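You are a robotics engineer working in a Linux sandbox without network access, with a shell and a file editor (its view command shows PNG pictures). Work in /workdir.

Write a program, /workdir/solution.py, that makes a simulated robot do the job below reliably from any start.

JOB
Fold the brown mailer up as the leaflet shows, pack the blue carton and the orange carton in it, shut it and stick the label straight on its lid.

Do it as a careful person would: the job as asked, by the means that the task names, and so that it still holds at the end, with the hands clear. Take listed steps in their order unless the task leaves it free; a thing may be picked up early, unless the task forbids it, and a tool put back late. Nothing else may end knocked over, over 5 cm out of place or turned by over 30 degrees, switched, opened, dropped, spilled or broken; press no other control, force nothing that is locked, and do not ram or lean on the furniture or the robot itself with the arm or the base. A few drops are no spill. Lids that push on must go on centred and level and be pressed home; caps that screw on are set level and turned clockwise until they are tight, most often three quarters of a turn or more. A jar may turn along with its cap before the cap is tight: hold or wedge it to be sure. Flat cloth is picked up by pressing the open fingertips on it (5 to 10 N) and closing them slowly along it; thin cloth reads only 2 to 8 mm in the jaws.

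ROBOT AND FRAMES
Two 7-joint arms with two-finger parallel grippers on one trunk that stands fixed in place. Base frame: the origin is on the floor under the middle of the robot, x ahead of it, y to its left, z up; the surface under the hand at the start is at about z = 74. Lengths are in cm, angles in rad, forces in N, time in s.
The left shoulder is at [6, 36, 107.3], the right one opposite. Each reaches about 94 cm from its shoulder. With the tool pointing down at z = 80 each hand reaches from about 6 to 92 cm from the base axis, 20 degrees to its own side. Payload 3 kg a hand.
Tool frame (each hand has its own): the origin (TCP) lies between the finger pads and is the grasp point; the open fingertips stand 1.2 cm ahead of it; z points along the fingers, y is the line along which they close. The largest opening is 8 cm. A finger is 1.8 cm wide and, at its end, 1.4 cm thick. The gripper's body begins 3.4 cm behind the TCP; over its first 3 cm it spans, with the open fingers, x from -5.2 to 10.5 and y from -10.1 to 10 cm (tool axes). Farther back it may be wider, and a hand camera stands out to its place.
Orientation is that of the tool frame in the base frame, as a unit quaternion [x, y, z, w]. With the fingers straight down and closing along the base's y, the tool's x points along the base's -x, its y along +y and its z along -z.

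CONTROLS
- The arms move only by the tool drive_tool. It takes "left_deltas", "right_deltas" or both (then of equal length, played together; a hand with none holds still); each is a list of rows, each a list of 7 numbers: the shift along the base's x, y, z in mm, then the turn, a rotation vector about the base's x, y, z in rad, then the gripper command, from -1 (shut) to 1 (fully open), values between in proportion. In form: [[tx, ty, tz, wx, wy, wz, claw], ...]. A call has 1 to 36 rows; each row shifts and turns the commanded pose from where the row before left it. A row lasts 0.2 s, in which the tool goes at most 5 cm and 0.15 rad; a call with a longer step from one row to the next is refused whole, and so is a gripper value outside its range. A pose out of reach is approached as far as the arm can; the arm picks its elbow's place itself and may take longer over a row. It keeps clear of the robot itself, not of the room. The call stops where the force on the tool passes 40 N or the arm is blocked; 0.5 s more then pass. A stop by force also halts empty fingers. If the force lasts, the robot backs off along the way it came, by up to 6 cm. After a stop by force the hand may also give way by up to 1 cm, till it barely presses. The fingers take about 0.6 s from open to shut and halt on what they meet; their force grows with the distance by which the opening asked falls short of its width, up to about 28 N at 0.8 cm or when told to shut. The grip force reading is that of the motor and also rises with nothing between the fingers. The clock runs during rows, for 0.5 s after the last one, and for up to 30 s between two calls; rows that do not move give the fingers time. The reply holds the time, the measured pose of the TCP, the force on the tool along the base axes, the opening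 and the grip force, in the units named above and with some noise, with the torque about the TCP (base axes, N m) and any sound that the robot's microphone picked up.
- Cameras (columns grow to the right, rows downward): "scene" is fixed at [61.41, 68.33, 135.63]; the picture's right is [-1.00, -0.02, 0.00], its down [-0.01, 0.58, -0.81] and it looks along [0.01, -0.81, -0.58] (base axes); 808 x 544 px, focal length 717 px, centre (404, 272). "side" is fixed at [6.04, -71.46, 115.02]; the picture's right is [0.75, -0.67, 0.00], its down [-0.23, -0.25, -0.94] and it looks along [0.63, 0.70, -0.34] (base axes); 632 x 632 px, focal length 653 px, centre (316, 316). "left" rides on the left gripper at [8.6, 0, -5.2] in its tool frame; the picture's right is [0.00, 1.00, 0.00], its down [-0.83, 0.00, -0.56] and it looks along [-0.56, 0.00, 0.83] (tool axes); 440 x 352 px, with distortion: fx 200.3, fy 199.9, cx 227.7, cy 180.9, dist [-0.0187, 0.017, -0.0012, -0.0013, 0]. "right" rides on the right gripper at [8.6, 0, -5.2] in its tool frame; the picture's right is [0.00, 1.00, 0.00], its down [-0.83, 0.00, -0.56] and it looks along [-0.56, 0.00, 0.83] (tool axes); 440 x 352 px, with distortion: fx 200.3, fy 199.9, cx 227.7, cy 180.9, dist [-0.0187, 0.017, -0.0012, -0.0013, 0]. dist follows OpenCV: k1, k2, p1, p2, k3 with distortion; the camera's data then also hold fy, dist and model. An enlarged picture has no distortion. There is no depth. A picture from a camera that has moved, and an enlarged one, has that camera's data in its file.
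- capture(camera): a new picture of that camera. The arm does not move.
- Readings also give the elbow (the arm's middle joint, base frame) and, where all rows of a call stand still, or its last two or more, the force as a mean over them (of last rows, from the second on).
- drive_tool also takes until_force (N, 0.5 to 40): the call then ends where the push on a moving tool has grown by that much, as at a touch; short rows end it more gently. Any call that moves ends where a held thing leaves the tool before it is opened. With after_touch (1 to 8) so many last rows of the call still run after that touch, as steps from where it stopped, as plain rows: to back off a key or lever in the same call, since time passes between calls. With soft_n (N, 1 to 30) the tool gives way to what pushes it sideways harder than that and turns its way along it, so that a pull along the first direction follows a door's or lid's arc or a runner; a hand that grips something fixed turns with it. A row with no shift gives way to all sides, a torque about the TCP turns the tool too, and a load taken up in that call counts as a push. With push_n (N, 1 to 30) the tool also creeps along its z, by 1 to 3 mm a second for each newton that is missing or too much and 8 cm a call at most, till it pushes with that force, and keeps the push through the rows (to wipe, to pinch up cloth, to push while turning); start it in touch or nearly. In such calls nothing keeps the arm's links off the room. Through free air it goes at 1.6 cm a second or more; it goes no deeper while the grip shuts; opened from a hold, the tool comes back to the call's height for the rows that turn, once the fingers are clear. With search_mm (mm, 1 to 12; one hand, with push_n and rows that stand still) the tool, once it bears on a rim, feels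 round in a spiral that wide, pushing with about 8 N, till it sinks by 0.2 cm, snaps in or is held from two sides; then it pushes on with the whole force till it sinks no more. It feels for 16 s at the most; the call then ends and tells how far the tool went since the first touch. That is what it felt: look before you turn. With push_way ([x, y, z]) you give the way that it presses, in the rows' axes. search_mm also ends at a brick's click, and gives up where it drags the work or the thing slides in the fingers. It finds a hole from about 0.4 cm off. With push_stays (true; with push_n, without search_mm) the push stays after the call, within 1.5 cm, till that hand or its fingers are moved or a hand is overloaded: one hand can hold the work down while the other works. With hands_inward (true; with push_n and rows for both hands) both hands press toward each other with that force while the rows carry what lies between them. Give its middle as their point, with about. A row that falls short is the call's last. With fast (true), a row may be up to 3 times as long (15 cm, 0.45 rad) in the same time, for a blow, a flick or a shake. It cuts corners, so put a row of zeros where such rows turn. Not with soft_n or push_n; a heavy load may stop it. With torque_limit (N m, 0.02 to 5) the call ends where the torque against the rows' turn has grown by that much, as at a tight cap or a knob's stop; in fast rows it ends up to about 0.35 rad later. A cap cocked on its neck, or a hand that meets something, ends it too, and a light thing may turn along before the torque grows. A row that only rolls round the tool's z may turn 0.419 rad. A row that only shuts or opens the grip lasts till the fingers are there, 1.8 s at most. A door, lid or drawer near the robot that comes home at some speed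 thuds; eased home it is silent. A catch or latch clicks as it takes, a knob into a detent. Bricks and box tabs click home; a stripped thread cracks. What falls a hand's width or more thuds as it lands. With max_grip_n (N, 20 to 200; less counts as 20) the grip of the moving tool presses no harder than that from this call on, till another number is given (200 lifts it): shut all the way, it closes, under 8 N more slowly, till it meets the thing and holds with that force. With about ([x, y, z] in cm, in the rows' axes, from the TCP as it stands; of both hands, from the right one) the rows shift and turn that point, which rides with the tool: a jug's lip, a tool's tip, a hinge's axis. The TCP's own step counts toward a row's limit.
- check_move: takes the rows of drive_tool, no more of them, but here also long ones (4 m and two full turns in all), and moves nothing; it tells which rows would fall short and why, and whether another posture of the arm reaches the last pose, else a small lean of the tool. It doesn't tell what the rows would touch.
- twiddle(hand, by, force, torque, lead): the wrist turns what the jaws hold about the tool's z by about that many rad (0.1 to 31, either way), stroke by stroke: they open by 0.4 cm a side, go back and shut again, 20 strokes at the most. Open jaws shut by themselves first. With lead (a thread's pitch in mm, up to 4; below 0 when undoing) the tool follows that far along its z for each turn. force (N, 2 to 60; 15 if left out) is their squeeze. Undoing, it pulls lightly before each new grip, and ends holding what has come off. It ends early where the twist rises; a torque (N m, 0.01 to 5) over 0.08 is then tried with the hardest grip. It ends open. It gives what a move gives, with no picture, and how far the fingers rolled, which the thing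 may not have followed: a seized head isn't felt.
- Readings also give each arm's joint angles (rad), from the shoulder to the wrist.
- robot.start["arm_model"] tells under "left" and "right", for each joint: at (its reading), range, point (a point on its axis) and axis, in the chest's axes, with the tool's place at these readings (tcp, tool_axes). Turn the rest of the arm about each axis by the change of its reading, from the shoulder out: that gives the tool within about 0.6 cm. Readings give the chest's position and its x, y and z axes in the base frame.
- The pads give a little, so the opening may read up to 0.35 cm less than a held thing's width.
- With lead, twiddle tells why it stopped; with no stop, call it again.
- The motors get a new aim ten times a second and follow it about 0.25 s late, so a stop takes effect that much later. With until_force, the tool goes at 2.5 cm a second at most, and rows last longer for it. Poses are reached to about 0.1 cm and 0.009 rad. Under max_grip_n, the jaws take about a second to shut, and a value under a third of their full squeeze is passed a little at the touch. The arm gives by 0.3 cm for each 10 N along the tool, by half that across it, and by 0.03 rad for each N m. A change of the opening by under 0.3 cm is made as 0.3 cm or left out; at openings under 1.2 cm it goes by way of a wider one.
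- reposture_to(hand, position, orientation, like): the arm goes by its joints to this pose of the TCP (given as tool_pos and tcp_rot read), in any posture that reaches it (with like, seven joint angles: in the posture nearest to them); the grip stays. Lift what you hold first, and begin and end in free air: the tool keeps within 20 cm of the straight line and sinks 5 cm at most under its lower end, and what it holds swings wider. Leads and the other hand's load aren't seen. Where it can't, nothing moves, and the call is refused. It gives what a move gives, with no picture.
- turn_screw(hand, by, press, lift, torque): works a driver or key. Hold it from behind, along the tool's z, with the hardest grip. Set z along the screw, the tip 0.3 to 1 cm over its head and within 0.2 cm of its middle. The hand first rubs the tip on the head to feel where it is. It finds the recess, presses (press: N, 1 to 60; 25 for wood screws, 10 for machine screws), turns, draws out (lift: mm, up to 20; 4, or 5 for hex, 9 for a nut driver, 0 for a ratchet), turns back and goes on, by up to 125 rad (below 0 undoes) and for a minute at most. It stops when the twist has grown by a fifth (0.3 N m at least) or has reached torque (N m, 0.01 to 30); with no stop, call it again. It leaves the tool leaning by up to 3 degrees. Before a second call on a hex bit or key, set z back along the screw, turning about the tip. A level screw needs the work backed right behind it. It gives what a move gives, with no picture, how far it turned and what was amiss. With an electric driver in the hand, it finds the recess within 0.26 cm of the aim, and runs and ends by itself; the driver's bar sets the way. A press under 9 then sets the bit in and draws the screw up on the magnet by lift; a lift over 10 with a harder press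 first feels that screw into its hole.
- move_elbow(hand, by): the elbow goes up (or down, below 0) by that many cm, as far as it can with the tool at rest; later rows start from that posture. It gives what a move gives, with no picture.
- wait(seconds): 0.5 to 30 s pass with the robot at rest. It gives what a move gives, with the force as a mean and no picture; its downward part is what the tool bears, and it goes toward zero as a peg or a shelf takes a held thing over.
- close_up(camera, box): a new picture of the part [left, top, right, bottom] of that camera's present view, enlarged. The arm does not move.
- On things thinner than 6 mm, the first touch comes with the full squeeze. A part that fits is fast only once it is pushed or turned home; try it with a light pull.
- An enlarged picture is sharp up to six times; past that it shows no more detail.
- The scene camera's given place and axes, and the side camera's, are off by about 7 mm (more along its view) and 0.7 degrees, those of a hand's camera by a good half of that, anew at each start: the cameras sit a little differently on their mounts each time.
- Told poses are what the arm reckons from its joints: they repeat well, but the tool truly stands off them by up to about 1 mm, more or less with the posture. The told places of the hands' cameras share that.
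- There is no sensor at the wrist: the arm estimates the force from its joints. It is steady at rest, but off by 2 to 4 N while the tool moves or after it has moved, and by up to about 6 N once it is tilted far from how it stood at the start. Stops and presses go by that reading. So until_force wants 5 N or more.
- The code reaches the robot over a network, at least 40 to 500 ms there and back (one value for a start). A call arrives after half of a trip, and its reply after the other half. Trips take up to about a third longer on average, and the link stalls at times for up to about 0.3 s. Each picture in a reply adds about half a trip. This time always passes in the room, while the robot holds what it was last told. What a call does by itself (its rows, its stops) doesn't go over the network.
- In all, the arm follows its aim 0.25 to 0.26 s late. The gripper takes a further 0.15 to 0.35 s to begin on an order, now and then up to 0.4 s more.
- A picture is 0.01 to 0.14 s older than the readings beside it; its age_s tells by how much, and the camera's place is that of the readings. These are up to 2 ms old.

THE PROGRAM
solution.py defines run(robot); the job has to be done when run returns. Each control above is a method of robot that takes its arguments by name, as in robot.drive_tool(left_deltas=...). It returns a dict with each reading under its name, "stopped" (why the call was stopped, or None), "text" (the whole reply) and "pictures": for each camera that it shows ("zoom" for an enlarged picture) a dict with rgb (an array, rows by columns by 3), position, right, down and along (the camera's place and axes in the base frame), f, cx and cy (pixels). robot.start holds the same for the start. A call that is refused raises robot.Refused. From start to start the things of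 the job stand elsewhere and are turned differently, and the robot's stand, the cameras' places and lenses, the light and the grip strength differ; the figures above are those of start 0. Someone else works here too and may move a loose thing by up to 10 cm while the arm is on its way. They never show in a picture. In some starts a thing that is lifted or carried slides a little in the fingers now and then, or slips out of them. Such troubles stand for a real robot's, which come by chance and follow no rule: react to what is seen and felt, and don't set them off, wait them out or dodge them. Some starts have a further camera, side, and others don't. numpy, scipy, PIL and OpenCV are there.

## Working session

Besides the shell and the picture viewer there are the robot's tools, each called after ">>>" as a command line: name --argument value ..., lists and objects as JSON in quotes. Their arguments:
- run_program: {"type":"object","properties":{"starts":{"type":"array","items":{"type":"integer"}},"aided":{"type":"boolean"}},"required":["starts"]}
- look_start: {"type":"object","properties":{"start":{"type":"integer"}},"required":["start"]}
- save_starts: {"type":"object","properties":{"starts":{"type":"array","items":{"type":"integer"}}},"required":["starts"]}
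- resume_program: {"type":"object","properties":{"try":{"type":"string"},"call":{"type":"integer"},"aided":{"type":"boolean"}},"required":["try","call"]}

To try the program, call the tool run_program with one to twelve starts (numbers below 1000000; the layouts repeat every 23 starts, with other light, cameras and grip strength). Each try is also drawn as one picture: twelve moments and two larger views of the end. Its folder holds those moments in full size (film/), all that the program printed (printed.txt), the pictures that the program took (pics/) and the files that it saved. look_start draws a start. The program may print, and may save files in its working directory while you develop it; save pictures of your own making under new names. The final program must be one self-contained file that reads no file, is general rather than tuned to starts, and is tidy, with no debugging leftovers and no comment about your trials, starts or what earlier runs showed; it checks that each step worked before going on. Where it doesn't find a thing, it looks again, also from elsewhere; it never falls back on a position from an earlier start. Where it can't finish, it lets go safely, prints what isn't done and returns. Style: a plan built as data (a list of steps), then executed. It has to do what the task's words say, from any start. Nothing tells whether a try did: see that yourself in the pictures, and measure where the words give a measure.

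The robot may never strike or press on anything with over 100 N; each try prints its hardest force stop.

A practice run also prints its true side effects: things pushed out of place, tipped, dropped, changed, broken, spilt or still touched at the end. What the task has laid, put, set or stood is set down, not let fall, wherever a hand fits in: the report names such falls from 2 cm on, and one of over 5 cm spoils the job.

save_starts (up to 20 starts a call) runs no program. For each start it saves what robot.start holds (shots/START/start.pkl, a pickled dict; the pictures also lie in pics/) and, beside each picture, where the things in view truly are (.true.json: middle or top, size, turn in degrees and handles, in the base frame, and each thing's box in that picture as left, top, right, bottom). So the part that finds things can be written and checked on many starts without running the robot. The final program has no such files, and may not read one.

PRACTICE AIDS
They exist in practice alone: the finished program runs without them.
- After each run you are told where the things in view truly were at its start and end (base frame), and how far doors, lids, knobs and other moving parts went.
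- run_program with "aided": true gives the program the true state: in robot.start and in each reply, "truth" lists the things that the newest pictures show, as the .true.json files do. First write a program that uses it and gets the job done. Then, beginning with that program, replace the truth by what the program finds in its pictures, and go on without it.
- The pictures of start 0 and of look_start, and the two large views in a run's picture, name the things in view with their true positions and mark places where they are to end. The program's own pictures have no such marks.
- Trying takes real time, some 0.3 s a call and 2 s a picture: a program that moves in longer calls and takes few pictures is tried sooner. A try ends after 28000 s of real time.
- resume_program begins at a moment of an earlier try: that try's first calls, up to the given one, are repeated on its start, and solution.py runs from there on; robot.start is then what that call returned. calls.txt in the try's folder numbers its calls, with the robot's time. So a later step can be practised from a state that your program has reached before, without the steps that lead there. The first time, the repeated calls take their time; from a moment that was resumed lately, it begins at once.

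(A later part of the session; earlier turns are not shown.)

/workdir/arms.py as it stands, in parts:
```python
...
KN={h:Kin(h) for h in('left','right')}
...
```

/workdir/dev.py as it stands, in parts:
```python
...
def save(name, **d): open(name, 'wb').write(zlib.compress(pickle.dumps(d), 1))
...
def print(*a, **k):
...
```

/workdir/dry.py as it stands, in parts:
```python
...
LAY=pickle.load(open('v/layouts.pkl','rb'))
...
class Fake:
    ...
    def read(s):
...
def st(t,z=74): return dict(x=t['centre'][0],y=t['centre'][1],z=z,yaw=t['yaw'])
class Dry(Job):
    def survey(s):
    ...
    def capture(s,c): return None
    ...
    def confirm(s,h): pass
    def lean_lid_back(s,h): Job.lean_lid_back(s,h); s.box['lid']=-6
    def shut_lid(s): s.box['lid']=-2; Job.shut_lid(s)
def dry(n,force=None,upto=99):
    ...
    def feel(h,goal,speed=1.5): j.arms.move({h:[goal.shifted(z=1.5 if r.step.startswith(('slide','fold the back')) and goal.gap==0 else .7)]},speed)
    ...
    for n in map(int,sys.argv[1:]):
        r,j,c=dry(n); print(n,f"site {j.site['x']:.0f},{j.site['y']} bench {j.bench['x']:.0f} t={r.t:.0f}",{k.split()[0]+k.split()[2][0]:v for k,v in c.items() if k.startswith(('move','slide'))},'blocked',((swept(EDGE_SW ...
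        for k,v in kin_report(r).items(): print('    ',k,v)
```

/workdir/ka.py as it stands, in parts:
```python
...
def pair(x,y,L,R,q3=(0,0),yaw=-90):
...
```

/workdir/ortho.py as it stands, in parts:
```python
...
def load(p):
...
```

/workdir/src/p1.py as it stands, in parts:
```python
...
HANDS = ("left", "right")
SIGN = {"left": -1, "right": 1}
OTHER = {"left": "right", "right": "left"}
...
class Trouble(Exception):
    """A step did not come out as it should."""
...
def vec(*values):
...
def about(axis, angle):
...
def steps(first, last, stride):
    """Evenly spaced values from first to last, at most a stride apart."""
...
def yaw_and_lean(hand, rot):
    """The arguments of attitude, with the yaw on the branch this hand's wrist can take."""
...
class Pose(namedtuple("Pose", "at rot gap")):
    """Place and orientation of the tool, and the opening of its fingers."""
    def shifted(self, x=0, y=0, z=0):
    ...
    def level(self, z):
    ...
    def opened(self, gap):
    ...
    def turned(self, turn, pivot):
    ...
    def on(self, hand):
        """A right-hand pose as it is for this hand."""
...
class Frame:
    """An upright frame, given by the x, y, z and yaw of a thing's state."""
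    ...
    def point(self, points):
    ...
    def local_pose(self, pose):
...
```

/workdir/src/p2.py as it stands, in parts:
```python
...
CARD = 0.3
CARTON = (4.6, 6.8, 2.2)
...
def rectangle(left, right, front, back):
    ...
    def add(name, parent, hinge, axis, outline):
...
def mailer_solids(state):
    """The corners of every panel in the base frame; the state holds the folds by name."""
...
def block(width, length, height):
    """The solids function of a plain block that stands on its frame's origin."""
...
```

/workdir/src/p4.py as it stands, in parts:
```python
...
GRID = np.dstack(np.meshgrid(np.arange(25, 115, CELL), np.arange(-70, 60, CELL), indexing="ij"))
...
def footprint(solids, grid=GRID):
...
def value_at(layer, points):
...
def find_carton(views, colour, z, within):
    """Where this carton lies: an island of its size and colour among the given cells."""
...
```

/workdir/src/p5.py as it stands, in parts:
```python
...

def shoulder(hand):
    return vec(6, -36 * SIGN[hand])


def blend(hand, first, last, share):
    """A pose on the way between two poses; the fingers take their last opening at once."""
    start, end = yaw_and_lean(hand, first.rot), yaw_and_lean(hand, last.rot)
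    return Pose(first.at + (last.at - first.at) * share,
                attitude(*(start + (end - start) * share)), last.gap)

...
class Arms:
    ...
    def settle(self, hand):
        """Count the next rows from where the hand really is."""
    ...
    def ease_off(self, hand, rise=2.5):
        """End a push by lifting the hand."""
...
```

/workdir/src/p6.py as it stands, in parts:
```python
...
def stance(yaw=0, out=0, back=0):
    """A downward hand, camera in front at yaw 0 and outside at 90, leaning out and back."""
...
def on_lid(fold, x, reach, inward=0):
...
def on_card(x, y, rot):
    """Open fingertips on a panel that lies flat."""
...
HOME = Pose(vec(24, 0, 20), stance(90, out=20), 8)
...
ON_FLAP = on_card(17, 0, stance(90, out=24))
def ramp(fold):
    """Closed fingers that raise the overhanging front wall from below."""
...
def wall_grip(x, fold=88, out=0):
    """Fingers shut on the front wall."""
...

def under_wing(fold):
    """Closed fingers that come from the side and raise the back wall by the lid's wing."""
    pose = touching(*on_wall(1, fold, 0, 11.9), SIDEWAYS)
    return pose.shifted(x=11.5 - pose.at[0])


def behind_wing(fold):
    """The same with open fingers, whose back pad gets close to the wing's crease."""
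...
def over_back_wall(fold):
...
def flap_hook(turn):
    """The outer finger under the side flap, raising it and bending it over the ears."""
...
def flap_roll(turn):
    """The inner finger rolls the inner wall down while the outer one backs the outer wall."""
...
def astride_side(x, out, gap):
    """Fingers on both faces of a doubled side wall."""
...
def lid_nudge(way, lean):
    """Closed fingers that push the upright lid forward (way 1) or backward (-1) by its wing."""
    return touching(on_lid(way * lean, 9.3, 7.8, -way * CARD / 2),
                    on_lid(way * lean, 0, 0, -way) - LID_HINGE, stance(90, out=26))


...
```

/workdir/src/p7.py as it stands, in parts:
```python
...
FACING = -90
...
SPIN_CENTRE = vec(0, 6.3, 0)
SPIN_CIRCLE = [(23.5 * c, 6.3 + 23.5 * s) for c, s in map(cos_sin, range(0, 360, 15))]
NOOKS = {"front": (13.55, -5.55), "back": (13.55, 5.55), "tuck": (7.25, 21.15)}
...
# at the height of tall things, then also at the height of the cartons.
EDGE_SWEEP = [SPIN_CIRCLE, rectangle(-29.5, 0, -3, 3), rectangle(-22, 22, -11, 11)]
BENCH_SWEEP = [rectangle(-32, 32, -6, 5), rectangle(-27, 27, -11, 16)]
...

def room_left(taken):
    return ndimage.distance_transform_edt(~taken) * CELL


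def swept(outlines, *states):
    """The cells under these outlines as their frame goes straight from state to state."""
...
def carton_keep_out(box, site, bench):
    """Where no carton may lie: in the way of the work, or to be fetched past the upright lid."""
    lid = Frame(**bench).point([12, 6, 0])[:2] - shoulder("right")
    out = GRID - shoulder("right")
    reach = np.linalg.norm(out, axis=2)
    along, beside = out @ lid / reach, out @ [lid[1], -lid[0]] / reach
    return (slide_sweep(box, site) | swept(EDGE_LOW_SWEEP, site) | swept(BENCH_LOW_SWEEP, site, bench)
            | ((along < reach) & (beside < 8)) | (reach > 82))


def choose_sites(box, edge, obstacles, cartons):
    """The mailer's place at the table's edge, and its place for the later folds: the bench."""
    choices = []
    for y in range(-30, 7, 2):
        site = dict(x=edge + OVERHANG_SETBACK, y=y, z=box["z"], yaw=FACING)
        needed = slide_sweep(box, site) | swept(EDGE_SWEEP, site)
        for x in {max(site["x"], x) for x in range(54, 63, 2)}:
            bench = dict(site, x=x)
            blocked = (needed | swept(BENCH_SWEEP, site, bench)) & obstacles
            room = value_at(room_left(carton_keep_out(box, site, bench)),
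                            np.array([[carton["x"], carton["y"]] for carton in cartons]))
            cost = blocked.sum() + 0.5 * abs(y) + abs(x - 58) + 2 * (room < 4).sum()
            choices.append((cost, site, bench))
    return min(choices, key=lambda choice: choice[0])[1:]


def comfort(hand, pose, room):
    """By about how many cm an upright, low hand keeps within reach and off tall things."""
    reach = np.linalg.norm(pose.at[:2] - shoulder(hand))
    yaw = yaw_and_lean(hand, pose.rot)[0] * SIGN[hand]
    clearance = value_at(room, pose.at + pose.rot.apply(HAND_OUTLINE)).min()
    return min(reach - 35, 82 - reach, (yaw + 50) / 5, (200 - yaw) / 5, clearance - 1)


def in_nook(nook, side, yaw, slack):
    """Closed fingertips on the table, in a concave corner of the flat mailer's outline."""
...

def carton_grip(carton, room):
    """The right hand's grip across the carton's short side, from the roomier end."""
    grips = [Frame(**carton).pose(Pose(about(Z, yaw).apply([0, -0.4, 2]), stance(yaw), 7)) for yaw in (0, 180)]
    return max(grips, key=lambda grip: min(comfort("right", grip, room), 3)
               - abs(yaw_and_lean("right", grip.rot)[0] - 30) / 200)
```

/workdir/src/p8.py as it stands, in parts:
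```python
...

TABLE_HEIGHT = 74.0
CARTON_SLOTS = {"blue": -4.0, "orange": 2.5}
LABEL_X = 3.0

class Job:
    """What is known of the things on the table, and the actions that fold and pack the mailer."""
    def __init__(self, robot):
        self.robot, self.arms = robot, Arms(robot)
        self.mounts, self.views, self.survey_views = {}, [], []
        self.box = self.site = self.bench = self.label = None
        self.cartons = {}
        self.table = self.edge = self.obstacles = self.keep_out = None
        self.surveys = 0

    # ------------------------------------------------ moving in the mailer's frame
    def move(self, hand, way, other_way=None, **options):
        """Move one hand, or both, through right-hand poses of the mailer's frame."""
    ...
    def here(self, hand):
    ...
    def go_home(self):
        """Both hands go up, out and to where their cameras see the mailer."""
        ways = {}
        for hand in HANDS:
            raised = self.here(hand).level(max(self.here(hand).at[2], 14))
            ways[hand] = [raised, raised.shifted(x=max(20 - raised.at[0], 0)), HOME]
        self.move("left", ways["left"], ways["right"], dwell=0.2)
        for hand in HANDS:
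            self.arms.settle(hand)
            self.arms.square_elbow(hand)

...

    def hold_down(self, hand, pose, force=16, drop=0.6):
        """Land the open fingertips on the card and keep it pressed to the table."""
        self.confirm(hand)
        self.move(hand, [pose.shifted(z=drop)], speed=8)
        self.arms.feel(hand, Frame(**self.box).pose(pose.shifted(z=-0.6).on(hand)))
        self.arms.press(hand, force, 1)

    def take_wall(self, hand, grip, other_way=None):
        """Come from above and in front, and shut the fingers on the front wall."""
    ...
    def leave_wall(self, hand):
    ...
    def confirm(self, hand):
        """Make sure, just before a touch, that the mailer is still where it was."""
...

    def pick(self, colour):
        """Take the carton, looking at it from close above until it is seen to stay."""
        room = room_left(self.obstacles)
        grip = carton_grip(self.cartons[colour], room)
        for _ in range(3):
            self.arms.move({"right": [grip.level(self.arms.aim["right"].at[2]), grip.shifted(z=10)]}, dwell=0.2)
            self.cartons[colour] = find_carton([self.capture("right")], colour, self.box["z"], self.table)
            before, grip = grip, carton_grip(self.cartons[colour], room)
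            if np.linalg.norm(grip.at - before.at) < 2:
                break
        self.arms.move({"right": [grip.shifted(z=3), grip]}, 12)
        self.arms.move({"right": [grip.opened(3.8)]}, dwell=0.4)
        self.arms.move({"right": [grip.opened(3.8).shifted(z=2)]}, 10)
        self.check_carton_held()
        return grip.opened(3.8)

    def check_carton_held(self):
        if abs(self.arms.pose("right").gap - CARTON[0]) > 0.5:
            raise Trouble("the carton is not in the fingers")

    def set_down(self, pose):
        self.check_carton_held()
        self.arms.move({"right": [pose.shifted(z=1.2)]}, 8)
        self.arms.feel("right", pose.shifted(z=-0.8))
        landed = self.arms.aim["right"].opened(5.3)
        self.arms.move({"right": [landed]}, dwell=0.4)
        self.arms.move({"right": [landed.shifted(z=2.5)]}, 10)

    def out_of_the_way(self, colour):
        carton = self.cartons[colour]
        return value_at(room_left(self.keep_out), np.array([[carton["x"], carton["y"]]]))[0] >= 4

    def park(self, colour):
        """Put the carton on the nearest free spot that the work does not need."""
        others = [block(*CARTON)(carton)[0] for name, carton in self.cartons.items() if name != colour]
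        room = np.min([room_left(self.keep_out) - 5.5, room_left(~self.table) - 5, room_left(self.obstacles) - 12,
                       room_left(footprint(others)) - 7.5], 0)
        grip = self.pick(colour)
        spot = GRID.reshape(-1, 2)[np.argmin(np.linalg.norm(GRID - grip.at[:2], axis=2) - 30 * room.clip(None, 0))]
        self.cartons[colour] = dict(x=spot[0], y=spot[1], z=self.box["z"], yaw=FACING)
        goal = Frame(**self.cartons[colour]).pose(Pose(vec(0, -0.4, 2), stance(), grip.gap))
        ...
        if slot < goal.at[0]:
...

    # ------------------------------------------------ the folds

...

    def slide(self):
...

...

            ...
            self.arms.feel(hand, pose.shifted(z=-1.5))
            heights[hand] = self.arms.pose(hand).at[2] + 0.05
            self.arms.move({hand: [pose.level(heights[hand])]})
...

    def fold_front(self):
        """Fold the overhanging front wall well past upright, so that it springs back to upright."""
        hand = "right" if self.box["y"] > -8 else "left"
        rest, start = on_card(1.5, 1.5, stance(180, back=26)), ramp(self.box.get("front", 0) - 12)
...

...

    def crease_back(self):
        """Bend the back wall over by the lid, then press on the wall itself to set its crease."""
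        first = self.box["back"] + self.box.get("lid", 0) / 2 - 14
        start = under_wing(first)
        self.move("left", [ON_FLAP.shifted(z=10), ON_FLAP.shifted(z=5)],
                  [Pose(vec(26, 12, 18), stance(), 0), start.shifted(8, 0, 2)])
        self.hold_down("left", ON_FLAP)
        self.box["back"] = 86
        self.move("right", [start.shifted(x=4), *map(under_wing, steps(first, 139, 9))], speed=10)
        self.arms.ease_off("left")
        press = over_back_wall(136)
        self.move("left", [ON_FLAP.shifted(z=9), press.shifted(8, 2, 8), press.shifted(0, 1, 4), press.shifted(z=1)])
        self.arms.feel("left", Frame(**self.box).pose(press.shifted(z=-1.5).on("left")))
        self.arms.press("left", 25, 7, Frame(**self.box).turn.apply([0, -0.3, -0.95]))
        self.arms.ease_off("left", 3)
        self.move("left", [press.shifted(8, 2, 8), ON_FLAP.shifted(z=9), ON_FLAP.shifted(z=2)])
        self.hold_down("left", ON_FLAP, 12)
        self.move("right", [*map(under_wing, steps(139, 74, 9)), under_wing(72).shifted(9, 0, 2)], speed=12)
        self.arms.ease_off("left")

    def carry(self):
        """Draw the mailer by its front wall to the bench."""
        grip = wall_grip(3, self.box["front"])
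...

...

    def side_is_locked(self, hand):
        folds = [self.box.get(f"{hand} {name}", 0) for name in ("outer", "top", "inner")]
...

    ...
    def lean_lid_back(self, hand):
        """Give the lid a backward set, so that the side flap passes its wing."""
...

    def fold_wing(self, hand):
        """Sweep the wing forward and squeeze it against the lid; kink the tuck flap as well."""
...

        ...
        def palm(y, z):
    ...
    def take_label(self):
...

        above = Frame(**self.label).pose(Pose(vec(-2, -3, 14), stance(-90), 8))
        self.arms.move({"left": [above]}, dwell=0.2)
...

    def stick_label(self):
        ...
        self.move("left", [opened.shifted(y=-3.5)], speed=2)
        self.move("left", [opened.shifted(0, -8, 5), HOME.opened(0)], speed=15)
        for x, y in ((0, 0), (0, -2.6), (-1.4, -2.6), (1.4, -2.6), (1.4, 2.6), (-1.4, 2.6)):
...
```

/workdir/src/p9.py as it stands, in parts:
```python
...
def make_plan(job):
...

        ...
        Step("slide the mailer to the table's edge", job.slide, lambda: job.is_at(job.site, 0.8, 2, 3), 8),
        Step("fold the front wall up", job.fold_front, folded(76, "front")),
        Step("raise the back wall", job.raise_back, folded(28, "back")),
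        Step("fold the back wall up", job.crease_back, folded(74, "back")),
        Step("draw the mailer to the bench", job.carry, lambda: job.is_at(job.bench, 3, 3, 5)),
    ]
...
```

```bash
cd /workdir && python3 - <<'EOF'
import re
p='src/p8.py'; s=open(p).read()
def rep(a,b):
    global s
    assert s.count(a)==1,(s.count(a),a); s=s.replace(a,b)
rep('''        ways = {}
        for hand in HANDS:
            raised = self.here(hand).level(max(self.here(hand).at[2], 14))
            ways[hand] = [raised, raised.shifted(x=max(20 - raised.at[0], 0)), HOME]
        self.move("left", ways["left"], ways["right"], dwell=0.2)
''','''        middle = Frame(**self.box).point(SPIN_CENTRE)[1] if self.box else 0
        frame, ways = Frame(HOME_X, np.clip(middle, -26, 10), TABLE_HEIGHT, FACING), {}
        for hand in HANDS:
            now = frame.local_pose(self.arms.aim[hand]).on(hand)
            raised = now.level(max(now.at[2], 14))
            ways[hand] = [frame.pose(pose.on(hand))
                          for pose in (raised, raised.shifted(x=max(20 - raised.at[0], 0)), HOME)]
        self.arms.move(ways, dwell=0.2)
''')
rep('TABLE_HEIGHT = 74.0\n','TABLE_HEIGHT = 74.0\nHOME_X = 63.0\n')
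rep("        self.surveys = 0\n","        self.surveys, self.latched = 0, set()\n")
rep('self.arms.pose(hand).at[2] + 0.05','self.arms.pose(hand).at[2] + 0.12')
rep('hand = "right" if self.box["y"] > -8 else "left"','hand = "right" if self.box["y"] > 0 else "left"')
a=s.index('    def crease_back'); b=s.index('    def carry')
s=s[:a]+'''    def crease_back(self):
        """Bend the back wall over by the lid, then press on the wall itself to set its crease."""
        first = max(self.box["back"] + self.box.get("lid", 0) / 2 - 12, 28)
        start = behind_wing(first)
        self.move("left", [ON_FLAP.shifted(z=10), ON_FLAP.shifted(z=5)],
                  [Pose(vec(26, 12, 18), stance(), 8), start.shifted(9, 0, 2)])
        self.hold_down("left", ON_FLAP)
        self.box["back"] = 86
        self.move("right", [start.shifted(x=5), *map(behind_wing, steps(first, 139, 9))], speed=10)
        self.arms.ease_off("left")
        press = over_back_wall(136)
        self.move("left", [ON_FLAP.shifted(z=9), press.shifted(8, 2, 8), press.shifted(0, 1, 4), press.shifted(z=1)])
        self.arms.feel("left", Frame(**self.box).pose(press.shifted(z=-1.5).on("left")))
        self.arms.press("left", 25, 7, Frame(**self.box).turn.apply([0, -0.3, -0.95]))
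        self.move("left", [self.here("left").shifted(0, 0.9, 1.7), over_back_wall(122)], speed=6)
        self.arms.settle("left")
        self.move("left", [press.shifted(8, 2, 8), ON_FLAP.shifted(z=9), ON_FLAP.shifted(z=2)])
        self.land("left", ON_FLAP, 12)
        self.move("right", [*map(behind_wing, steps(139, 74, 9)), behind_wing(72).shifted(9, 0, 2)], speed=12)
        self.arms.ease_off("left")

'''+s[b:]
rep('''    def hold_down(self, hand, pose, force=16, drop=0.6):
        """Land the open fingertips on the card and keep it pressed to the table."""
        self.confirm(hand)
        self.move(hand, [pose.shifted(z=drop)], speed=8)
''','''    def hold_down(self, hand, pose, force=16):
        self.confirm(hand)
        self.land(hand, pose, force)

    def land(self, hand, pose, force):
        """Land the open fingertips on the card and keep it pressed to the table."""
        self.move(hand, [pose.shifted(z=0.6)], speed=8)
''')
a=s.index('    def side_is_locked'); b=s.index('    def fold_wing')
s=s[:a]+'''    def side_turn(self, hand):
        """How far the side flap's three creases are folded in all."""
        return sum(self.box.get(f"{hand} {name}", 0) for name in ("outer", "top", "inner"))

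    def side_is_locked(self, hand):
        return hand in self.latched and self.side_turn(hand) > 240

    def fold_side(self, hand):
        """Fold the side flap over the ears, roll its inner wall down and lock it."""
        turn = self.side_turn(hand)
        self.take_wall(OTHER[hand], SIDE_GRIP)
        if turn < 240:
            self.latched.discard(hand)
            if self.side_is_locked(OTHER[hand]) or self.box.get("lid", 0) > 2:
                self.nudge_lid(hand, -1, 38)
            else:
                self.nudge_lid(hand, 1, 20)
        if turn < 100:
            self.hook_flap(hand)
        self.box.update({f"{hand} {name}": 90 for name in ("outer", "top", "inner")})
        if turn < 240:
            start = flap_roll(80)
            self.move(hand, [start.shifted(4, 0, 4), start.shifted(4, 0, -1.2), start.shifted(-2, 0, -0.5),
                             *map(flap_roll, steps(115, 150, 12))], speed=12)
            self.move(hand, [flap_roll(turn) for turn in steps(150, 240, 7)], speed=5)
        else:
            self.move(hand, [astride_side(8.3, 0, 4).level(12), astride_side(8.3, 0, 4)], speed=12)
        self.lock_side(hand)

    def nudge_lid(self, hand, way, lean):
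        """Push the lid forward, which rights the back wall, or backward, out of a flap's way."""
        start = lid_nudge(way, -28)
        self.move(hand, [start.shifted(10, 0, 4), start.shifted(8, 0, 2), start])
        self.move(hand, [lid_nudge(way, angle) for angle in steps(-28, lean, 12)], speed=8, dwell=2)
        self.move(hand, [lid_nudge(way, angle) for angle in steps(lean, -15, 18)]
                  + [lid_nudge(way, -15).shifted(10, 0, 2)], speed=14)

    def hook_flap(self, hand):
        """Tilt the mailer to get a finger under the side flap, and bend the flap over the ears."""
        first = self.box.get(f"{hand} outer", 0) + (self.side_turn(hand) - self.box.get(f"{hand} outer", 0)) / 2
        tilt, pivot = max(14 - first, 0), 9 if self.side_is_locked(OTHER[hand]) else 20

        def finger(turn, angle):
            return flap_hook(turn).turned(about(Y, -angle), -pivot * X)

        def holder(angle):
            return SIDE_GRIP.turned(about(Y, angle), pivot * X)

        start = finger(first, tilt)
        self.move(hand, [start.shifted(4, 0, 7), start.shifted(4, 0, 2)])
        self.move(hand, [start.shifted(4, 0, -0.5)], [holder(angle) for angle in steps(0, tilt, 5)], speed=8, dwell=0.4)
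        self.move(hand, [start.shifted(z=-0.5), start], speed=8)
        shares = steps(0, 1, 0.15)[1:]
        self.move(hand, [finger(first + 55 * share, tilt * (1 - share)) for share in shares],
                  [holder(tilt * (1 - share)) for share in shares], speed=6)
        self.move(hand, [flap_hook(turn) for turn in steps(first + 55, 190, 11)], speed=7, dwell=2)
        self.move(hand, [*map(flap_hook, steps(190, 100, 18)), flap_hook(100).shifted(2, 0, 3.5)], speed=12)

    def lock_side(self, hand):
        """Press the doubled wall's tabs home; if they do not click, again with the back wall righted."""
        holder, clicks = OTHER[hand], self.arms.clicks
        self.press_side(hand)
        if self.arms.clicks == clicks:
            self.leave_wall(holder)
            start = lid_nudge(1, -28)
            self.move(holder, [start.shifted(9, -8, 4), start.shifted(8, 0, 2), start])
            self.move(holder, [lid_nudge(1, angle) for angle in steps(-28, 14, 12)], speed=6)
            self.press_side(hand)
            self.move(holder, [lid_nudge(1, -15), lid_nudge(1, -15).shifted(10, 0, 2)], speed=12)
        if self.arms.clicks > clicks:
            self.latched.add(hand)
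        self.move(hand, [self.here(hand).opened(7)], dwell=0.6)
        self.move(hand, [astride_side(8.5, 0, 7).level(10)], speed=12)
        if self.here(holder).at[2] < 6:
            self.leave_wall(holder)

    def press_side(self, hand):
        """Squeeze the doubled wall while rocking it, then press it down with the palm."""
        self.move(hand, [astride_side(8.05, -2, 2.3)], speed=3, dwell=0.2)
        self.move(hand, [astride_side(8.2, 3, 1.2), astride_side(8.4, 7, 0.5), astride_side(8.5, 12, 0.3),
                         astride_side(8.5, 0, 0.3)], speed=1, spin=9)
        self.move(hand, [astride_side(8.5, 0, 0.7)], dwell=0.4)
        self.arms.press(hand, 28, 2.4)
        self.arms.ease_off(hand, 0.7)

'''+s[b:]
rep('[opened.shifted(0, -8, 5), HOME.opened(0)]','[opened.shifted(0, -8, 5), HOME.opened(0)]')
open(p,'w').write(s)
p='src/p6.py'; s=open(p).read()
rep('''def under_wing(fold):''','''SIDE_GRIP = wall_grip(6, out=24)


def under_wing(fold):''')
rep('on_lid(way * lean, 9.3, 7.8,','on_lid(way * lean, 9.7, 7.8,')
open(p,'w').write(s)
p='dry.py'; s=open(p).read()
rep("    def lean_lid_back(s,h): Job.lean_lid_back(s,h); s.box['lid']=-6\n","    def press_side(s,h): Job.press_side(s,h); s.arms.clicks+=1\n")
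open(p,'w').write(s)
EOF
cat > t20.py <<'EOF'
"""real sweep zones in the mailer frame"""
from dry import *
import dry as D
for K in AR.KN.values(): K.ik=lambda p,R,q,n=0:(q,0)
r,j,c=dry(2,force=(58,-8))
print(c)
Z_={}
for e in r.log:
    if not e['box'] or e['step'].startswith(('move','slide','find','pack')): continue
    F=Frame(**e['box']); grp='edge' if e['step'] in('fold the front wall up','raise the back wall','fold the back wall up') else 'label' if 'label' in e['step'] else 'bench'
    for h in HANDS:
        p=F.local_pose(e['p'][h]); pts=np.vstack([c.S for c in geom.hand(h[0].upper(),p.at,p.rot,p.gap)])
        for z in(3.2,9,13):
            q=pts[pts[:,2]<z]
            if len(q): Z_.setdefault((grp,z),set()).update(map(tuple,np.round(q[:,:2]).astype(int)))
im=np.full((2*300,2*450,3),255,np.uint8)
for i,g in enumerate(('edge','bench','label')):
    ox,oy=225+450*(i%2),190+300*(i//2)
    for z,col in((13,(220,220,220)),(9,(160,200,255)),(3.2,(255,80,80))):
        for x,y in Z_.get((g,z),()): cv2.rectangle(im,(int(ox+5*x-2),int(oy-5*y-2)),(int(ox+5*x+2),int(oy-5*y+2)),col,-1)
    for v in range(-40,41,10):
        cv2.line(im,(ox+5*v,oy-180),(ox+5*v,oy+100),(0,0,0),1); cv2.putText(im,str(v),(ox+5*v,oy+95),0,.35,(0,0,0))
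    for v in range(-20,31,10): cv2.line(im,(ox-210,oy-5*v),(ox+210,oy-5*v),(0,0,0),1); cv2.putText(im,str(v),(ox-222,oy-5*v),0,.35,(0,0,0))
from PIL import Image; Image.fromarray(im).save('v/a.png')
EOF
python3 t20.py
```

```text
{'find the things': 1, 'move the blue carton aside': 1, 'move the orange carton aside': 1, "slide the mailer to the table's edge": 1, 'fold the front wall up': 1, 'raise the back wall': 1, 'fold the back wall up': 1, 'draw the mailer to the bench': 1, 'fold the right ears in': 1, 'fold the left ears in': 1, 'fold and lock the left side': 1, 'fold and lock the right side': 1, 'pack the blue carton': 1, 'pack the orange carton': 1, 'fold the left wing': 1, 'fold the right wing': 1, 'shut the lid': 1, 'stick the label on': 1}
```

View /workdir/v/a.png

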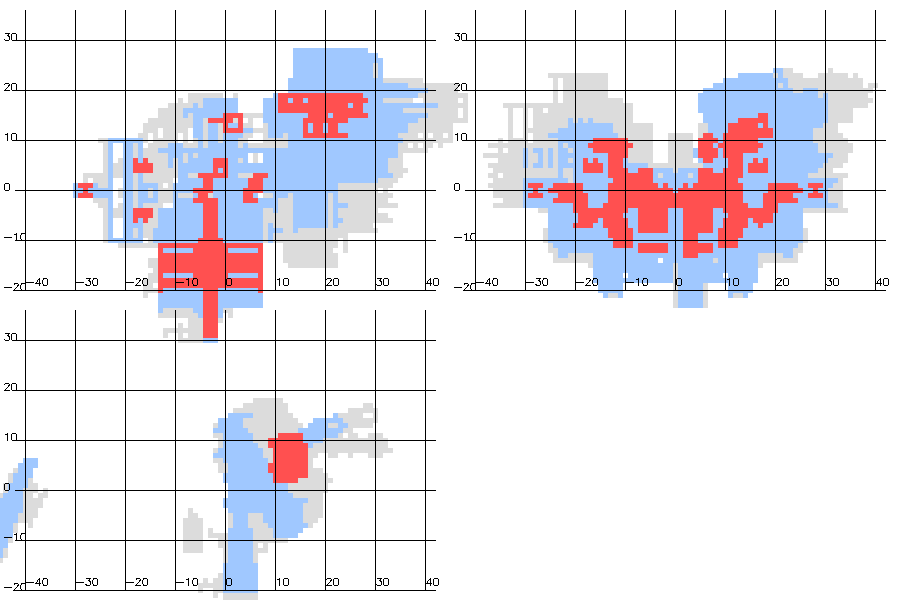

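```bash
cd /workdir && python3 -c "
import pickle
L=pickle.load(open('v/layouts.pkl','rb'))
for k,v in L[19].items():
    if 'mailer ' not in k: print(k,{a:b for a,b in v.items() if a not in('name','box')})
"; ls shots/19/pics
```

```text
brown mailer {'centre': [58.0, -18.9, 74.1], 'size': [17.6, 10.8, 0.3], 'yaw': -23.0, 'tilt': 0, 'foot_top_z': [74.0, 74.3]}
blue carton {'centre': [52.2, -37.7, 75.1], 'size': [4.6, 6.8, 2.2], 'yaw': 80.0, 'tilt': 0, 'foot_top_z': [74.0, 76.2]}
orange carton {'centre': [76.6, -37.8, 75.1], 'size': [4.6, 6.8, 2.2], 'yaw': 46.0, 'tilt': 0, 'foot_top_z': [74.0, 76.2]}
label {'centre': [49.9, 9.8, 81.5], 'size': [5.0, 7.5, 0.0], 'yaw': -65.0, 'tilt': 0, 'foot_top_z': [81.5, 81.6]}
label feeder {'centre': [54.0, 11.8, 77.7], 'size': [12.0, 11.8, 7.5], 'yaw': -65.0, 'tilt': 0, 'foot_top_z': [74.0, 81.5]}
000_left.json
000_left.png
000_left.true.json
000_right.json
000_right.png
000_right.true.json
000_scene.json
000_scene.png
000_scene.true.json
000_side.json
000_side.png
000_side.true.json
```

View /workdir/start0/pics/000_scene.png

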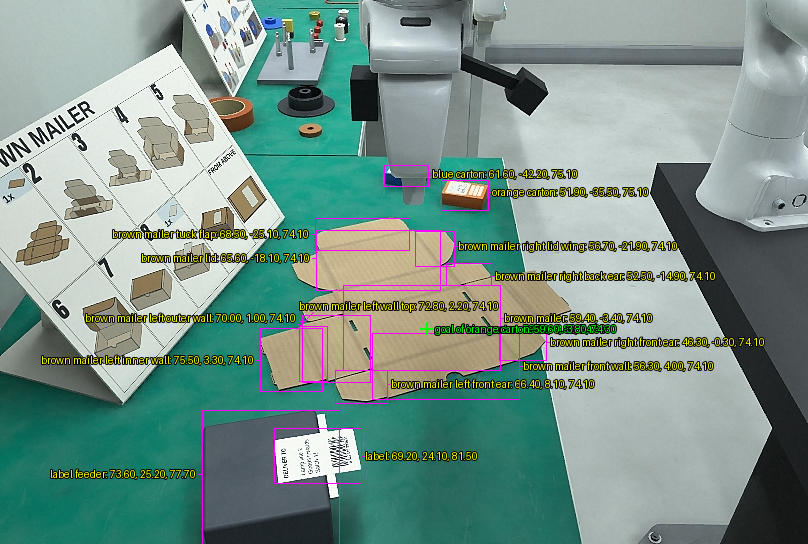

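```bash
cd /workdir && python3 - <<'EOF'
def edit(p,*pairs):
    s=open(p).read()
    for a,b in pairs:
        assert s.count(a)==1,(p,s.count(a),a); s=s.replace(a,b)
    open(p,'w').write(s)
open('ed.py','w').write('''def edit(p,*pairs):
    p=p if '.' in p else f'src/{p}.py'; s=open(p).read()
    for a,b in pairs:
        if isinstance(a,tuple):
            assert s.count(a[0])==1,(p,s.count(a[0]),a); i=s.index(a[0]); j=s.index(a[1],i+1) if a[1] else len(s); s=s[:i]+b+s[j:]
        else:
            assert s.count(a)==1,(p,s.count(a),a); s=s.replace(a,b)
    open(p,'w').write(s)
''')
EOF
python3 - <<'EOF'
from ed import edit
edit('p5',('''def shoulder(hand):
    return vec(6, -36 * SIGN[hand])
''','''def shoulder(hand):
    return vec(6, -36 * SIGN[hand])


def spare_reach(hand, pose):
    """How much farther from the shoulder the wrist could go."""
    x, y, z = pose.rot.inv().apply(vec(*shoulder(hand), 107.3) - pose.at)
    return 71.9 - math.hypot(math.hypot(x, y) - 8.8, z + 21)
'''))
edit('p7',(('EDGE_SWEEP = ','def room_left'),'''EDGE_SWEEP = [SPIN_CIRCLE, rectangle(-31, 0, -3, 3), rectangle(-25, 22, -11, 11), rectangle(0, 32, 0, 28)]
BENCH_SWEEP = [rectangle(-32, 32, -7, 10), rectangle(-27, 27, -13, 15), rectangle(0, 30, 0, 22)]
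EDGE_LOW_SWEEP = [SPIN_CIRCLE, rectangle(0, 29, 5, 27)]
BENCH_LOW_SWEEP = [rectangle(-22, 25, -13, 16), rectangle(0, 30, -3, 3)]


'''),('| (reach > 82))','| (reach > 83))'),('0.5 * abs(y) +','0.5 * abs(y + 8) +'),
('''"""By about how many cm an upright, low hand keeps within reach and off tall things."""''','''"""By about how many cm a low hand keeps within reach and off tall things."""'''),
('min(reach - 35, 82 - reach, (yaw + 50) / 5, (200 - yaw) / 5, clearance - 1)','min(reach - 35, spare_reach(hand, pose) - 0.7, (yaw + 50) / 5, (225 - yaw) / 5, clearance - 1)'),
(('def carton_grip',None),'''def carton_grip(carton, room):
    """The right hand's best grip, in the carton's frame: upright across its short side if possible."""
    def merit(grip):
        pose = Frame(**carton).pose(grip)
        yaw, *lean = yaw_and_lean("right", pose.rot)
        return (min(comfort("right", pose, room), 1) - abs(yaw - 30) / 900
                - np.linalg.norm(lean) / 60 - 0.3 * (grip.gap > CARTON[0]))

    return max((Pose(about(Z, yaw).apply([0, -0.4 + lean / 25, 2 - lean / 150]),
                     about(Z, yaw) * stance(back=lean), CARTON[yaw // 90 % 2])
                for yaw in (0, 90, 180, 270) for lean in (0, 20, 34)), key=merit)
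'''))
edit('p8',(('    def pick(self','    # ------------------------------------------------ the folds'),'''    def pick(self, colour):
        """Take the carton, looking at it from close above until it is seen to stay; returns the grip."""
        room = room_left(self.obstacles)
        for _ in range(3):
            before = self.cartons[colour]
            above = Frame(**before).pose(carton_grip(before, room)).opened(8).shifted(z=10)
            self.arms.move({"right": [above.level(self.arms.aim["right"].at[2]), above]}, dwell=0.2)
            carton = find_carton([self.capture("right")], colour, self.box["z"], self.table)
            self.cartons[colour] = carton
            if math.hypot(carton["x"] - before["x"], carton["y"] - before["y"]) < 2:
                break
        grip = carton_grip(carton, room)
        pose = Frame(**carton).pose(grip)
        wide, tight = pose.opened(min(grip.gap + 2.4, 8)), pose.opened(grip.gap - 0.8)
        self.arms.move({"right": [wide.shifted(z=4), wide]}, 12)
        self.arms.move({"right": [tight]}, dwell=0.4)
        self.arms.move({"right": [tight.shifted(z=2)]}, 10)
        self.check_carton_held()
        return grip

    def check_carton_held(self):
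        if self.arms.pose("right").gap < self.arms.aim["right"].gap + 0.3:
            raise Trouble("the carton is not in the fingers")

    def set_down(self, pose):
        self.check_carton_held()
        self.arms.move({"right": [pose.shifted(z=1.2)]}, 8)
        self.arms.feel("right", pose.shifted(z=-0.8))
        landed = self.arms.aim["right"].opened(min(pose.gap + 1.5, 8))
        self.arms.move({"right": [landed]}, dwell=0.4)
        self.arms.move({"right": [landed.shifted(z=2.5)]}, 10)

    def out_of_the_way(self, colour):
        carton = self.cartons[colour]
        return value_at(room_left(self.keep_out), np.array([[carton["x"], carton["y"]]]))[0] >= 4

    def park(self, colour, grip=None):
        """Put the carton on the nearest free spot that the work does not need."""
        others = [block(*CARTON)(carton)[0] for name, carton in self.cartons.items() if name != colour]
        room = np.min([room_left(self.keep_out) - 5.5, room_left(~self.table) - 5, room_left(self.obstacles) - 12,
                       room_left(footprint(others)) - 7.5], 0)
        grip = grip or self.pick(colour)
        held = self.arms.aim["right"].shifted(z=1.5)
        x, y = GRID.reshape(-1, 2)[np.argmin(np.linalg.norm(GRID - held.at[:2], axis=2) - 30 * room.clip(None, 0))]
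        turn = 0 if grip.at[2] < 2 else -yaw_and_lean("right", held.rot)[0]
        self.cartons[colour] = dict(self.cartons[colour], x=x, y=y, yaw=self.cartons[colour]["yaw"] + turn)
        goal = Frame(**self.cartons[colour]).pose(grip).opened(held.gap)
        self.arms.move({"right": [held, goal.shifted(z=3.5)]})
        self.set_down(goal)

    def is_packed(self, colour):
        return False

    def pack(self, colour):
        """Lower the carton in where the fingers have room, and push it on to its place."""
        slot, grip = CARTON_SLOTS[colour], self.pick(colour)
        if grip.at[2] < 2 or grip.gap > CARTON[0]:
            self.park(colour, grip)
            raise Trouble("the carton had to be brought nearer first")
        goal = Pose(vec(np.clip(slot, -2.5, 2.5), -0.2, 2 + CARD), stance(), grip.gap - 0.8)
        self.move("right", [self.here("right").level(4), goal._replace(at=vec(22, -3, 5))])
        self.check_carton_held()
        self.move("right", [goal._replace(at=vec(18, -2, 8.7)), goal.shifted(y=-1.2).level(8.7), goal.level(7)])
        self.set_down(Frame(**self.box).pose(goal))
        if slot < goal.at[0]:
            pusher = goal.opened(0).shifted(x=4.3, z=0.2)
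            self.move("right", [pusher.shifted(z=2.5), pusher, pusher.shifted(x=slot + 3.65 - pusher.at[0]),
                                pusher.shifted(x=-1.5)], speed=8)
        self.move("right", [self.here("right").level(8), goal.shifted(y=-2).level(14).opened(8)])

'''),
('above = Frame(**self.label).pose(Pose(vec(-2, -3, 14), stance(-90), 8))','above = Frame(**self.label).pose(Pose(vec(-2, -3, 14), about(X, 14) * stance(-90), 8))'))
EOF
cat > t21.py <<'EOF'
"""planner test: sites, parking, cages"""
from dry import *
from PIL import Image
for K in AR.KN.values(): K.ik=lambda p,R,q,n=0:(q,0)
ims=[]
for n in (map(int,sys.argv[1:]) if sys.argv[1:] else range(23)):
    r,j,c=dry(n,upto=4); b=((swept(EDGE_SWEEP,j.site)|swept(BENCH_SWEEP,j.site,j.bench))&j.obstacles).sum()
    print(n,f"site {j.site['x']:.0f},{j.site['y']} bench {j.bench['x']:.0f} t={r.t:.0f}",[c.get(k,0) for k in('move the blue carton aside','move the orange carton aside',"slide the mailer to the table's edge")],'blocked',b,[(round(k['x']),round(k['y'])) for k in j.cartons.values()])
    im=np.full(GRID.shape[:2]+(3,),255,np.uint8); im[j.table]=(170,230,190); im[j.keep_out&j.table]=(230,230,150); im[footprint(mailer_solids(j.box))]=(200,170,120)
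    im[footprint(mailer_solids(st(LAY[n]['brown mailer'])))]//=2; im[j.obstacles]=(0,0,0)
    for k,col in(('blue',(0,0,255)),('orange',(255,100,0))): im[footprint(block(*CARTON)(j.cartons[k]))]=col; im[footprint(block(1.5,1.5,1)(st(LAY[n][k+' carton'])))]=col
    im=np.ascontiguousarray(im[::-1,::-1]); cv2.putText(im,str(n),(3,15),0,.5,(0,0,0)); ims.append(im)
ims+=[ims[0]*0]*(-len(ims)%4); Image.fromarray(np.vstack([np.hstack(ims[i:i+4]) for i in range(0,len(ims),4)])).save('v/a.png')
EOF
time python3 t21.py
```

```text
   TROUBLE slide the mailer to the table's edge there is no room for the fingers beside the mailer
0 site 51,-12 bench 58 t=42 [1, 1, 1] blocked 0 [(61, -48), (50, -48)]
1 site 46,-8 bench 58 t=137 [3, 3, 1] blocked 0 [(76, -38), (76, -29)]
2 site 50,-10 bench 58 t=98 [1, 3, 1] blocked 0 [(82, -35), (64, -42)]
3 site 51,-8 bench 58 t=117 [1, 3, 2] blocked 0 [(82, -30), (82, -38)]
4 site 46,-12 bench 58 t=79 [1, 1, 2] blocked 0 [(78, -40), (64, -46)]
5 site 51,-28 bench 58 t=137 [3, 3, 1] blocked 0 [(80, -54), (46, -54)]
6 site 56,-14 bench 58 t=132 [3, 3, 1] blocked 0 [(84, -46), (68, -46)]
7 site 50,-8 bench 58 t=40 [1, 0, 1] blocked 0 [(66, -42), (78, -45)]
8 site 56,-8 bench 58 t=154 [3, 3, 2] blocked 0 [(86, -36), (86, -29)]
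9 site 51,-30 bench 58 t=170 [3, 3, 3] blocked 0 [(62, -60), (79, -54)]
10 site 56,-8 bench 58 t=172 [3, 3, 3] blocked 0 [(86, -35), (74, -39)]
11 site 51,-10 bench 58 t=79 [1, 1, 2] blocked 0 [(84, -38), (69, -44)]
   TROUBLE slide the mailer to the table's edge there is no room for the fingers beside the mailer
12 site 51,-18 bench 58 t=43 [1, 1, 1] blocked 0 [(82, -50), (73, -51)]
13 site 51,-14 bench 58 t=82 [1, 1, 2] blocked 0 [(54, -50), (70, -48)]
14 site 56,-10 bench 58 t=206 [1, 3, 8] blocked 0 [(85, -42), (64, -42)]
15 site 46,-30 bench 58 t=141 [3, 3, 1] blocked 3 [(47, -24), (59, -28)]
16 site 46,-16 bench 54 t=254 [3, 3, 8] blocked 0 [(76, -42), (86, -42)]
   TROUBLE slide the mailer to the table's edge there is no room for the fingers beside the mailer
17 site 56,-8 bench 58 t=42 [1, 1, 1] blocked 0 [(64, -42), (76, -42)]
18 site 61,-8 bench 61 t=246 [3, 3, 8] blocked 0 [(56, -35), (65, -34)]
19 site 46,-30 bench 58 t=249 [3, 3, 8] blocked 0 [(51, -38), (75, -54)]
20 site 51,-10 bench 58 t=100 [1, 3, 1] blocked 0 [(82, -42), (68, -42)]
21 site 56,-10 bench 58 t=40 [0, 0, 2] blocked 1 [(66, -45), (78, -45)]
22 site 51,-8 bench 58 t=117 [1, 3, 2] blocked 0 [(84, -35), (46, -39)]
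real	0m23.405s
user	0m23.222s
sys	0m0.361s
```

View /workdir/v/a.png

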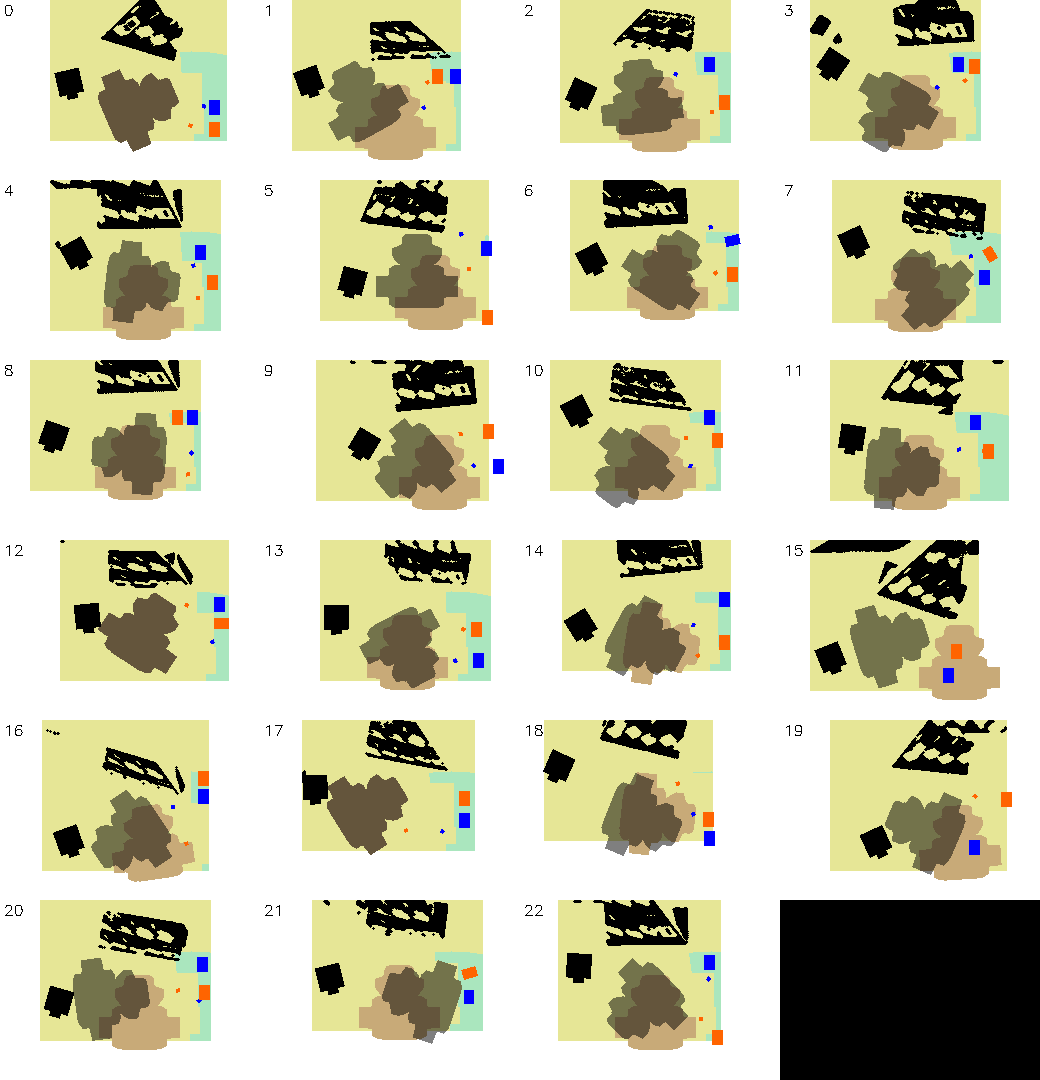

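```bash
cd /workdir && python3 lg.py 071 | grep -n -E "####|(B|O)=\(" | cut -c1-150 | grep -v -E "park|pick|set_down|survey" | head -20; cat > t22.py <<'EOF'
from dry import *
for n in map(int,sys.argv[1:]):
    r=Fake(n); j=r.job=Dry(r); j.n=n; j.force=None; j.survey(); room=room_left(j.obstacles); F=Frame(**j.box); print(n,j.box,j.edge)
    for nook in NOOKS:
        for side in HANDS:
            t=''
            for hand in HANDS:
                c=[(comfort(hand,F.pose(in_nook(nook,side,y,.2)),room),y) for y in range(0,360,15)]; p=F.pose(in_nook(nook,side,max(c)[1],.2))
                t+=f" {hand[0]}: {max(c)[0]:.1f}@{max(c)[1]} sq {max(c[::6])[0]:.1f} sp {spare_reach(hand,p):.0f}"
            print('  ',nook,side,p.at[:2].round(),t)
EOF
python3 t22.py 0 12 17
```

```text
1:##### 071_start2
39:90 raise_back:1133 R[1,1,1] Li=3 M=(54.8,-6.4,5.4,-89,t18) B=(77.2,-31.6,1.1,93)
51:110 crease_back:1154 L[-5,3,16] R[1,0,4] Li=1 Rw=74 M=(54.7,-6.9,0.1,-88) B=(77.3,-31.5,1.1,95)
67:##### 071_start3
75:##### 071_start6
90:##### 071_start7
0 {'x': 59.4, 'y': -3.4, 'z': 74, 'yaw': -157.0} 44
   front left [71.  9.]  l: 1.0@15 sq -0.3 sp 10 r: 0.5@180 sq 0.5 sp 1
   front right [43. -3.]  l: 18.8@0 sq 18.8 sp 26 r: 14.7@105 sq 14.6 sp 30
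   back left [76. -4.]  l: -1.2@0 sq -1.2 sp -1 r: 2.5@270 sq 2.5 sp 3
   back right [ 49. -16.]  l: 12.5@0 sq 12.5 sp 13 r: 12.3@90 sq 12.3 sp 32
   tuck left [ 76. -21.]  l: -10.8@0 sq -10.8 sp -10 r: 3.1@75 sq 1.8 sp 8
   tuck right [ 60. -28.]  l: -4.0@0 sq -4.0 sp -3 r: 16.1@105 sq 14.6 sp 24
12 {'x': 63.2, 'y': -8.9, 'z': 74, 'yaw': -123.0} 44
   front left [65.  7.]  l: 0.2@45 sq -1.0 sp 14 r: 0.6@90 sq 0.6 sp 6
   front right [ 49. -17.]  l: 10.4@300 sq 10.3 sp 11 r: 12.1@90 sq 12.1 sp 32
   back left [77. -0.]  l: -0.7@165 sq -0.8 sp -0 r: -0.4@90 sq -0.4 sp 0
   back right [ 61. -25.]  l: -2.8@180 sq -2.8 sp -2 r: 20.5@90 sq 20.5 sp 23
   tuck left [ 87. -14.]  l: -15.4@180 sq -15.4 sp -15 r: -4.5@90 sq -4.5 sp -4
   tuck right [ 77. -29.]  l: -16.6@180 sq -16.6 sp -16 r: 7.3@30 sq 4.1 sp 8
17 {'x': 66.9, 'y': 11.1, 'z': 74, 'yaw': -148.0} 49
   front left [76. 25.]  l: -1.0@345 sq -1.0 sp 9 r: -13.2@270 sq -13.2 sp -12
   front right [50.  9.]  l: 17.2@0 sq 17.2 sp 27 r: 15.9@150 sq 15.7 sp 17
   back left [83. 13.]  l: -1.3@0 sq -1.3 sp -1 r: -12.0@270 sq -12.0 sp -11
   back right [58. -3.]  l: 14.5@0 sq 14.5 sp 15 r: 17.6@150 sq 17.3 sp 18
   tuck left [86. -4.]  l: -9.9@180 sq -9.9 sp -9 r: -7.1@270 sq -7.1 sp -6
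   tuck right [ 71. -13.]  l: -2.1@0 sq -2.1 sp -1 r: 9.7@195 sq 9.6 sp 10
```

```bash
cd /workdir && cat > t23.py <<'EOF'
from ka import *
rest=on_card(1.5, 1.5, stance(180, back=26))
for edge in (39,44,49,54):
    t=''
    for y in (-2,0,2,4,6,8,10,14,20,28):
        r=[pair(edge+6.9,y,rest,ramp(f)) for f in (0,60,100,140)]
        t+=f" {y}:{min(x[0][0] for x in r):.1f}"+('!' if max(max(x[3:]) for x in r)>.2 else '')
    print(edge,t)
EOF
python3 t23.py
```

```text
39  -2:-0.1! 0:0.1! 2:0.4! 4:0.6! 6:0.9! 8:1.2! 10:1.5! 14:2.1! 20:3.1! 28:4.1
44  -2:0.6! 0:0.8! 2:1.1! 4:1.3! 6:1.6! 8:1.9! 10:2.2! 14:2.8! 20:3.6 28:4.6
49  -2:1.4! 0:1.7! 2:1.9! 4:2.2! 6:2.4! 8:2.7! 10:3.0! 14:3.5 20:4.2 28:4.7
54  -2:2.5! 0:2.7! 2:2.9! 4:3.1! 6:3.3 8:3.5 10:3.7 14:4.1 20:4.7 28:4.7
```

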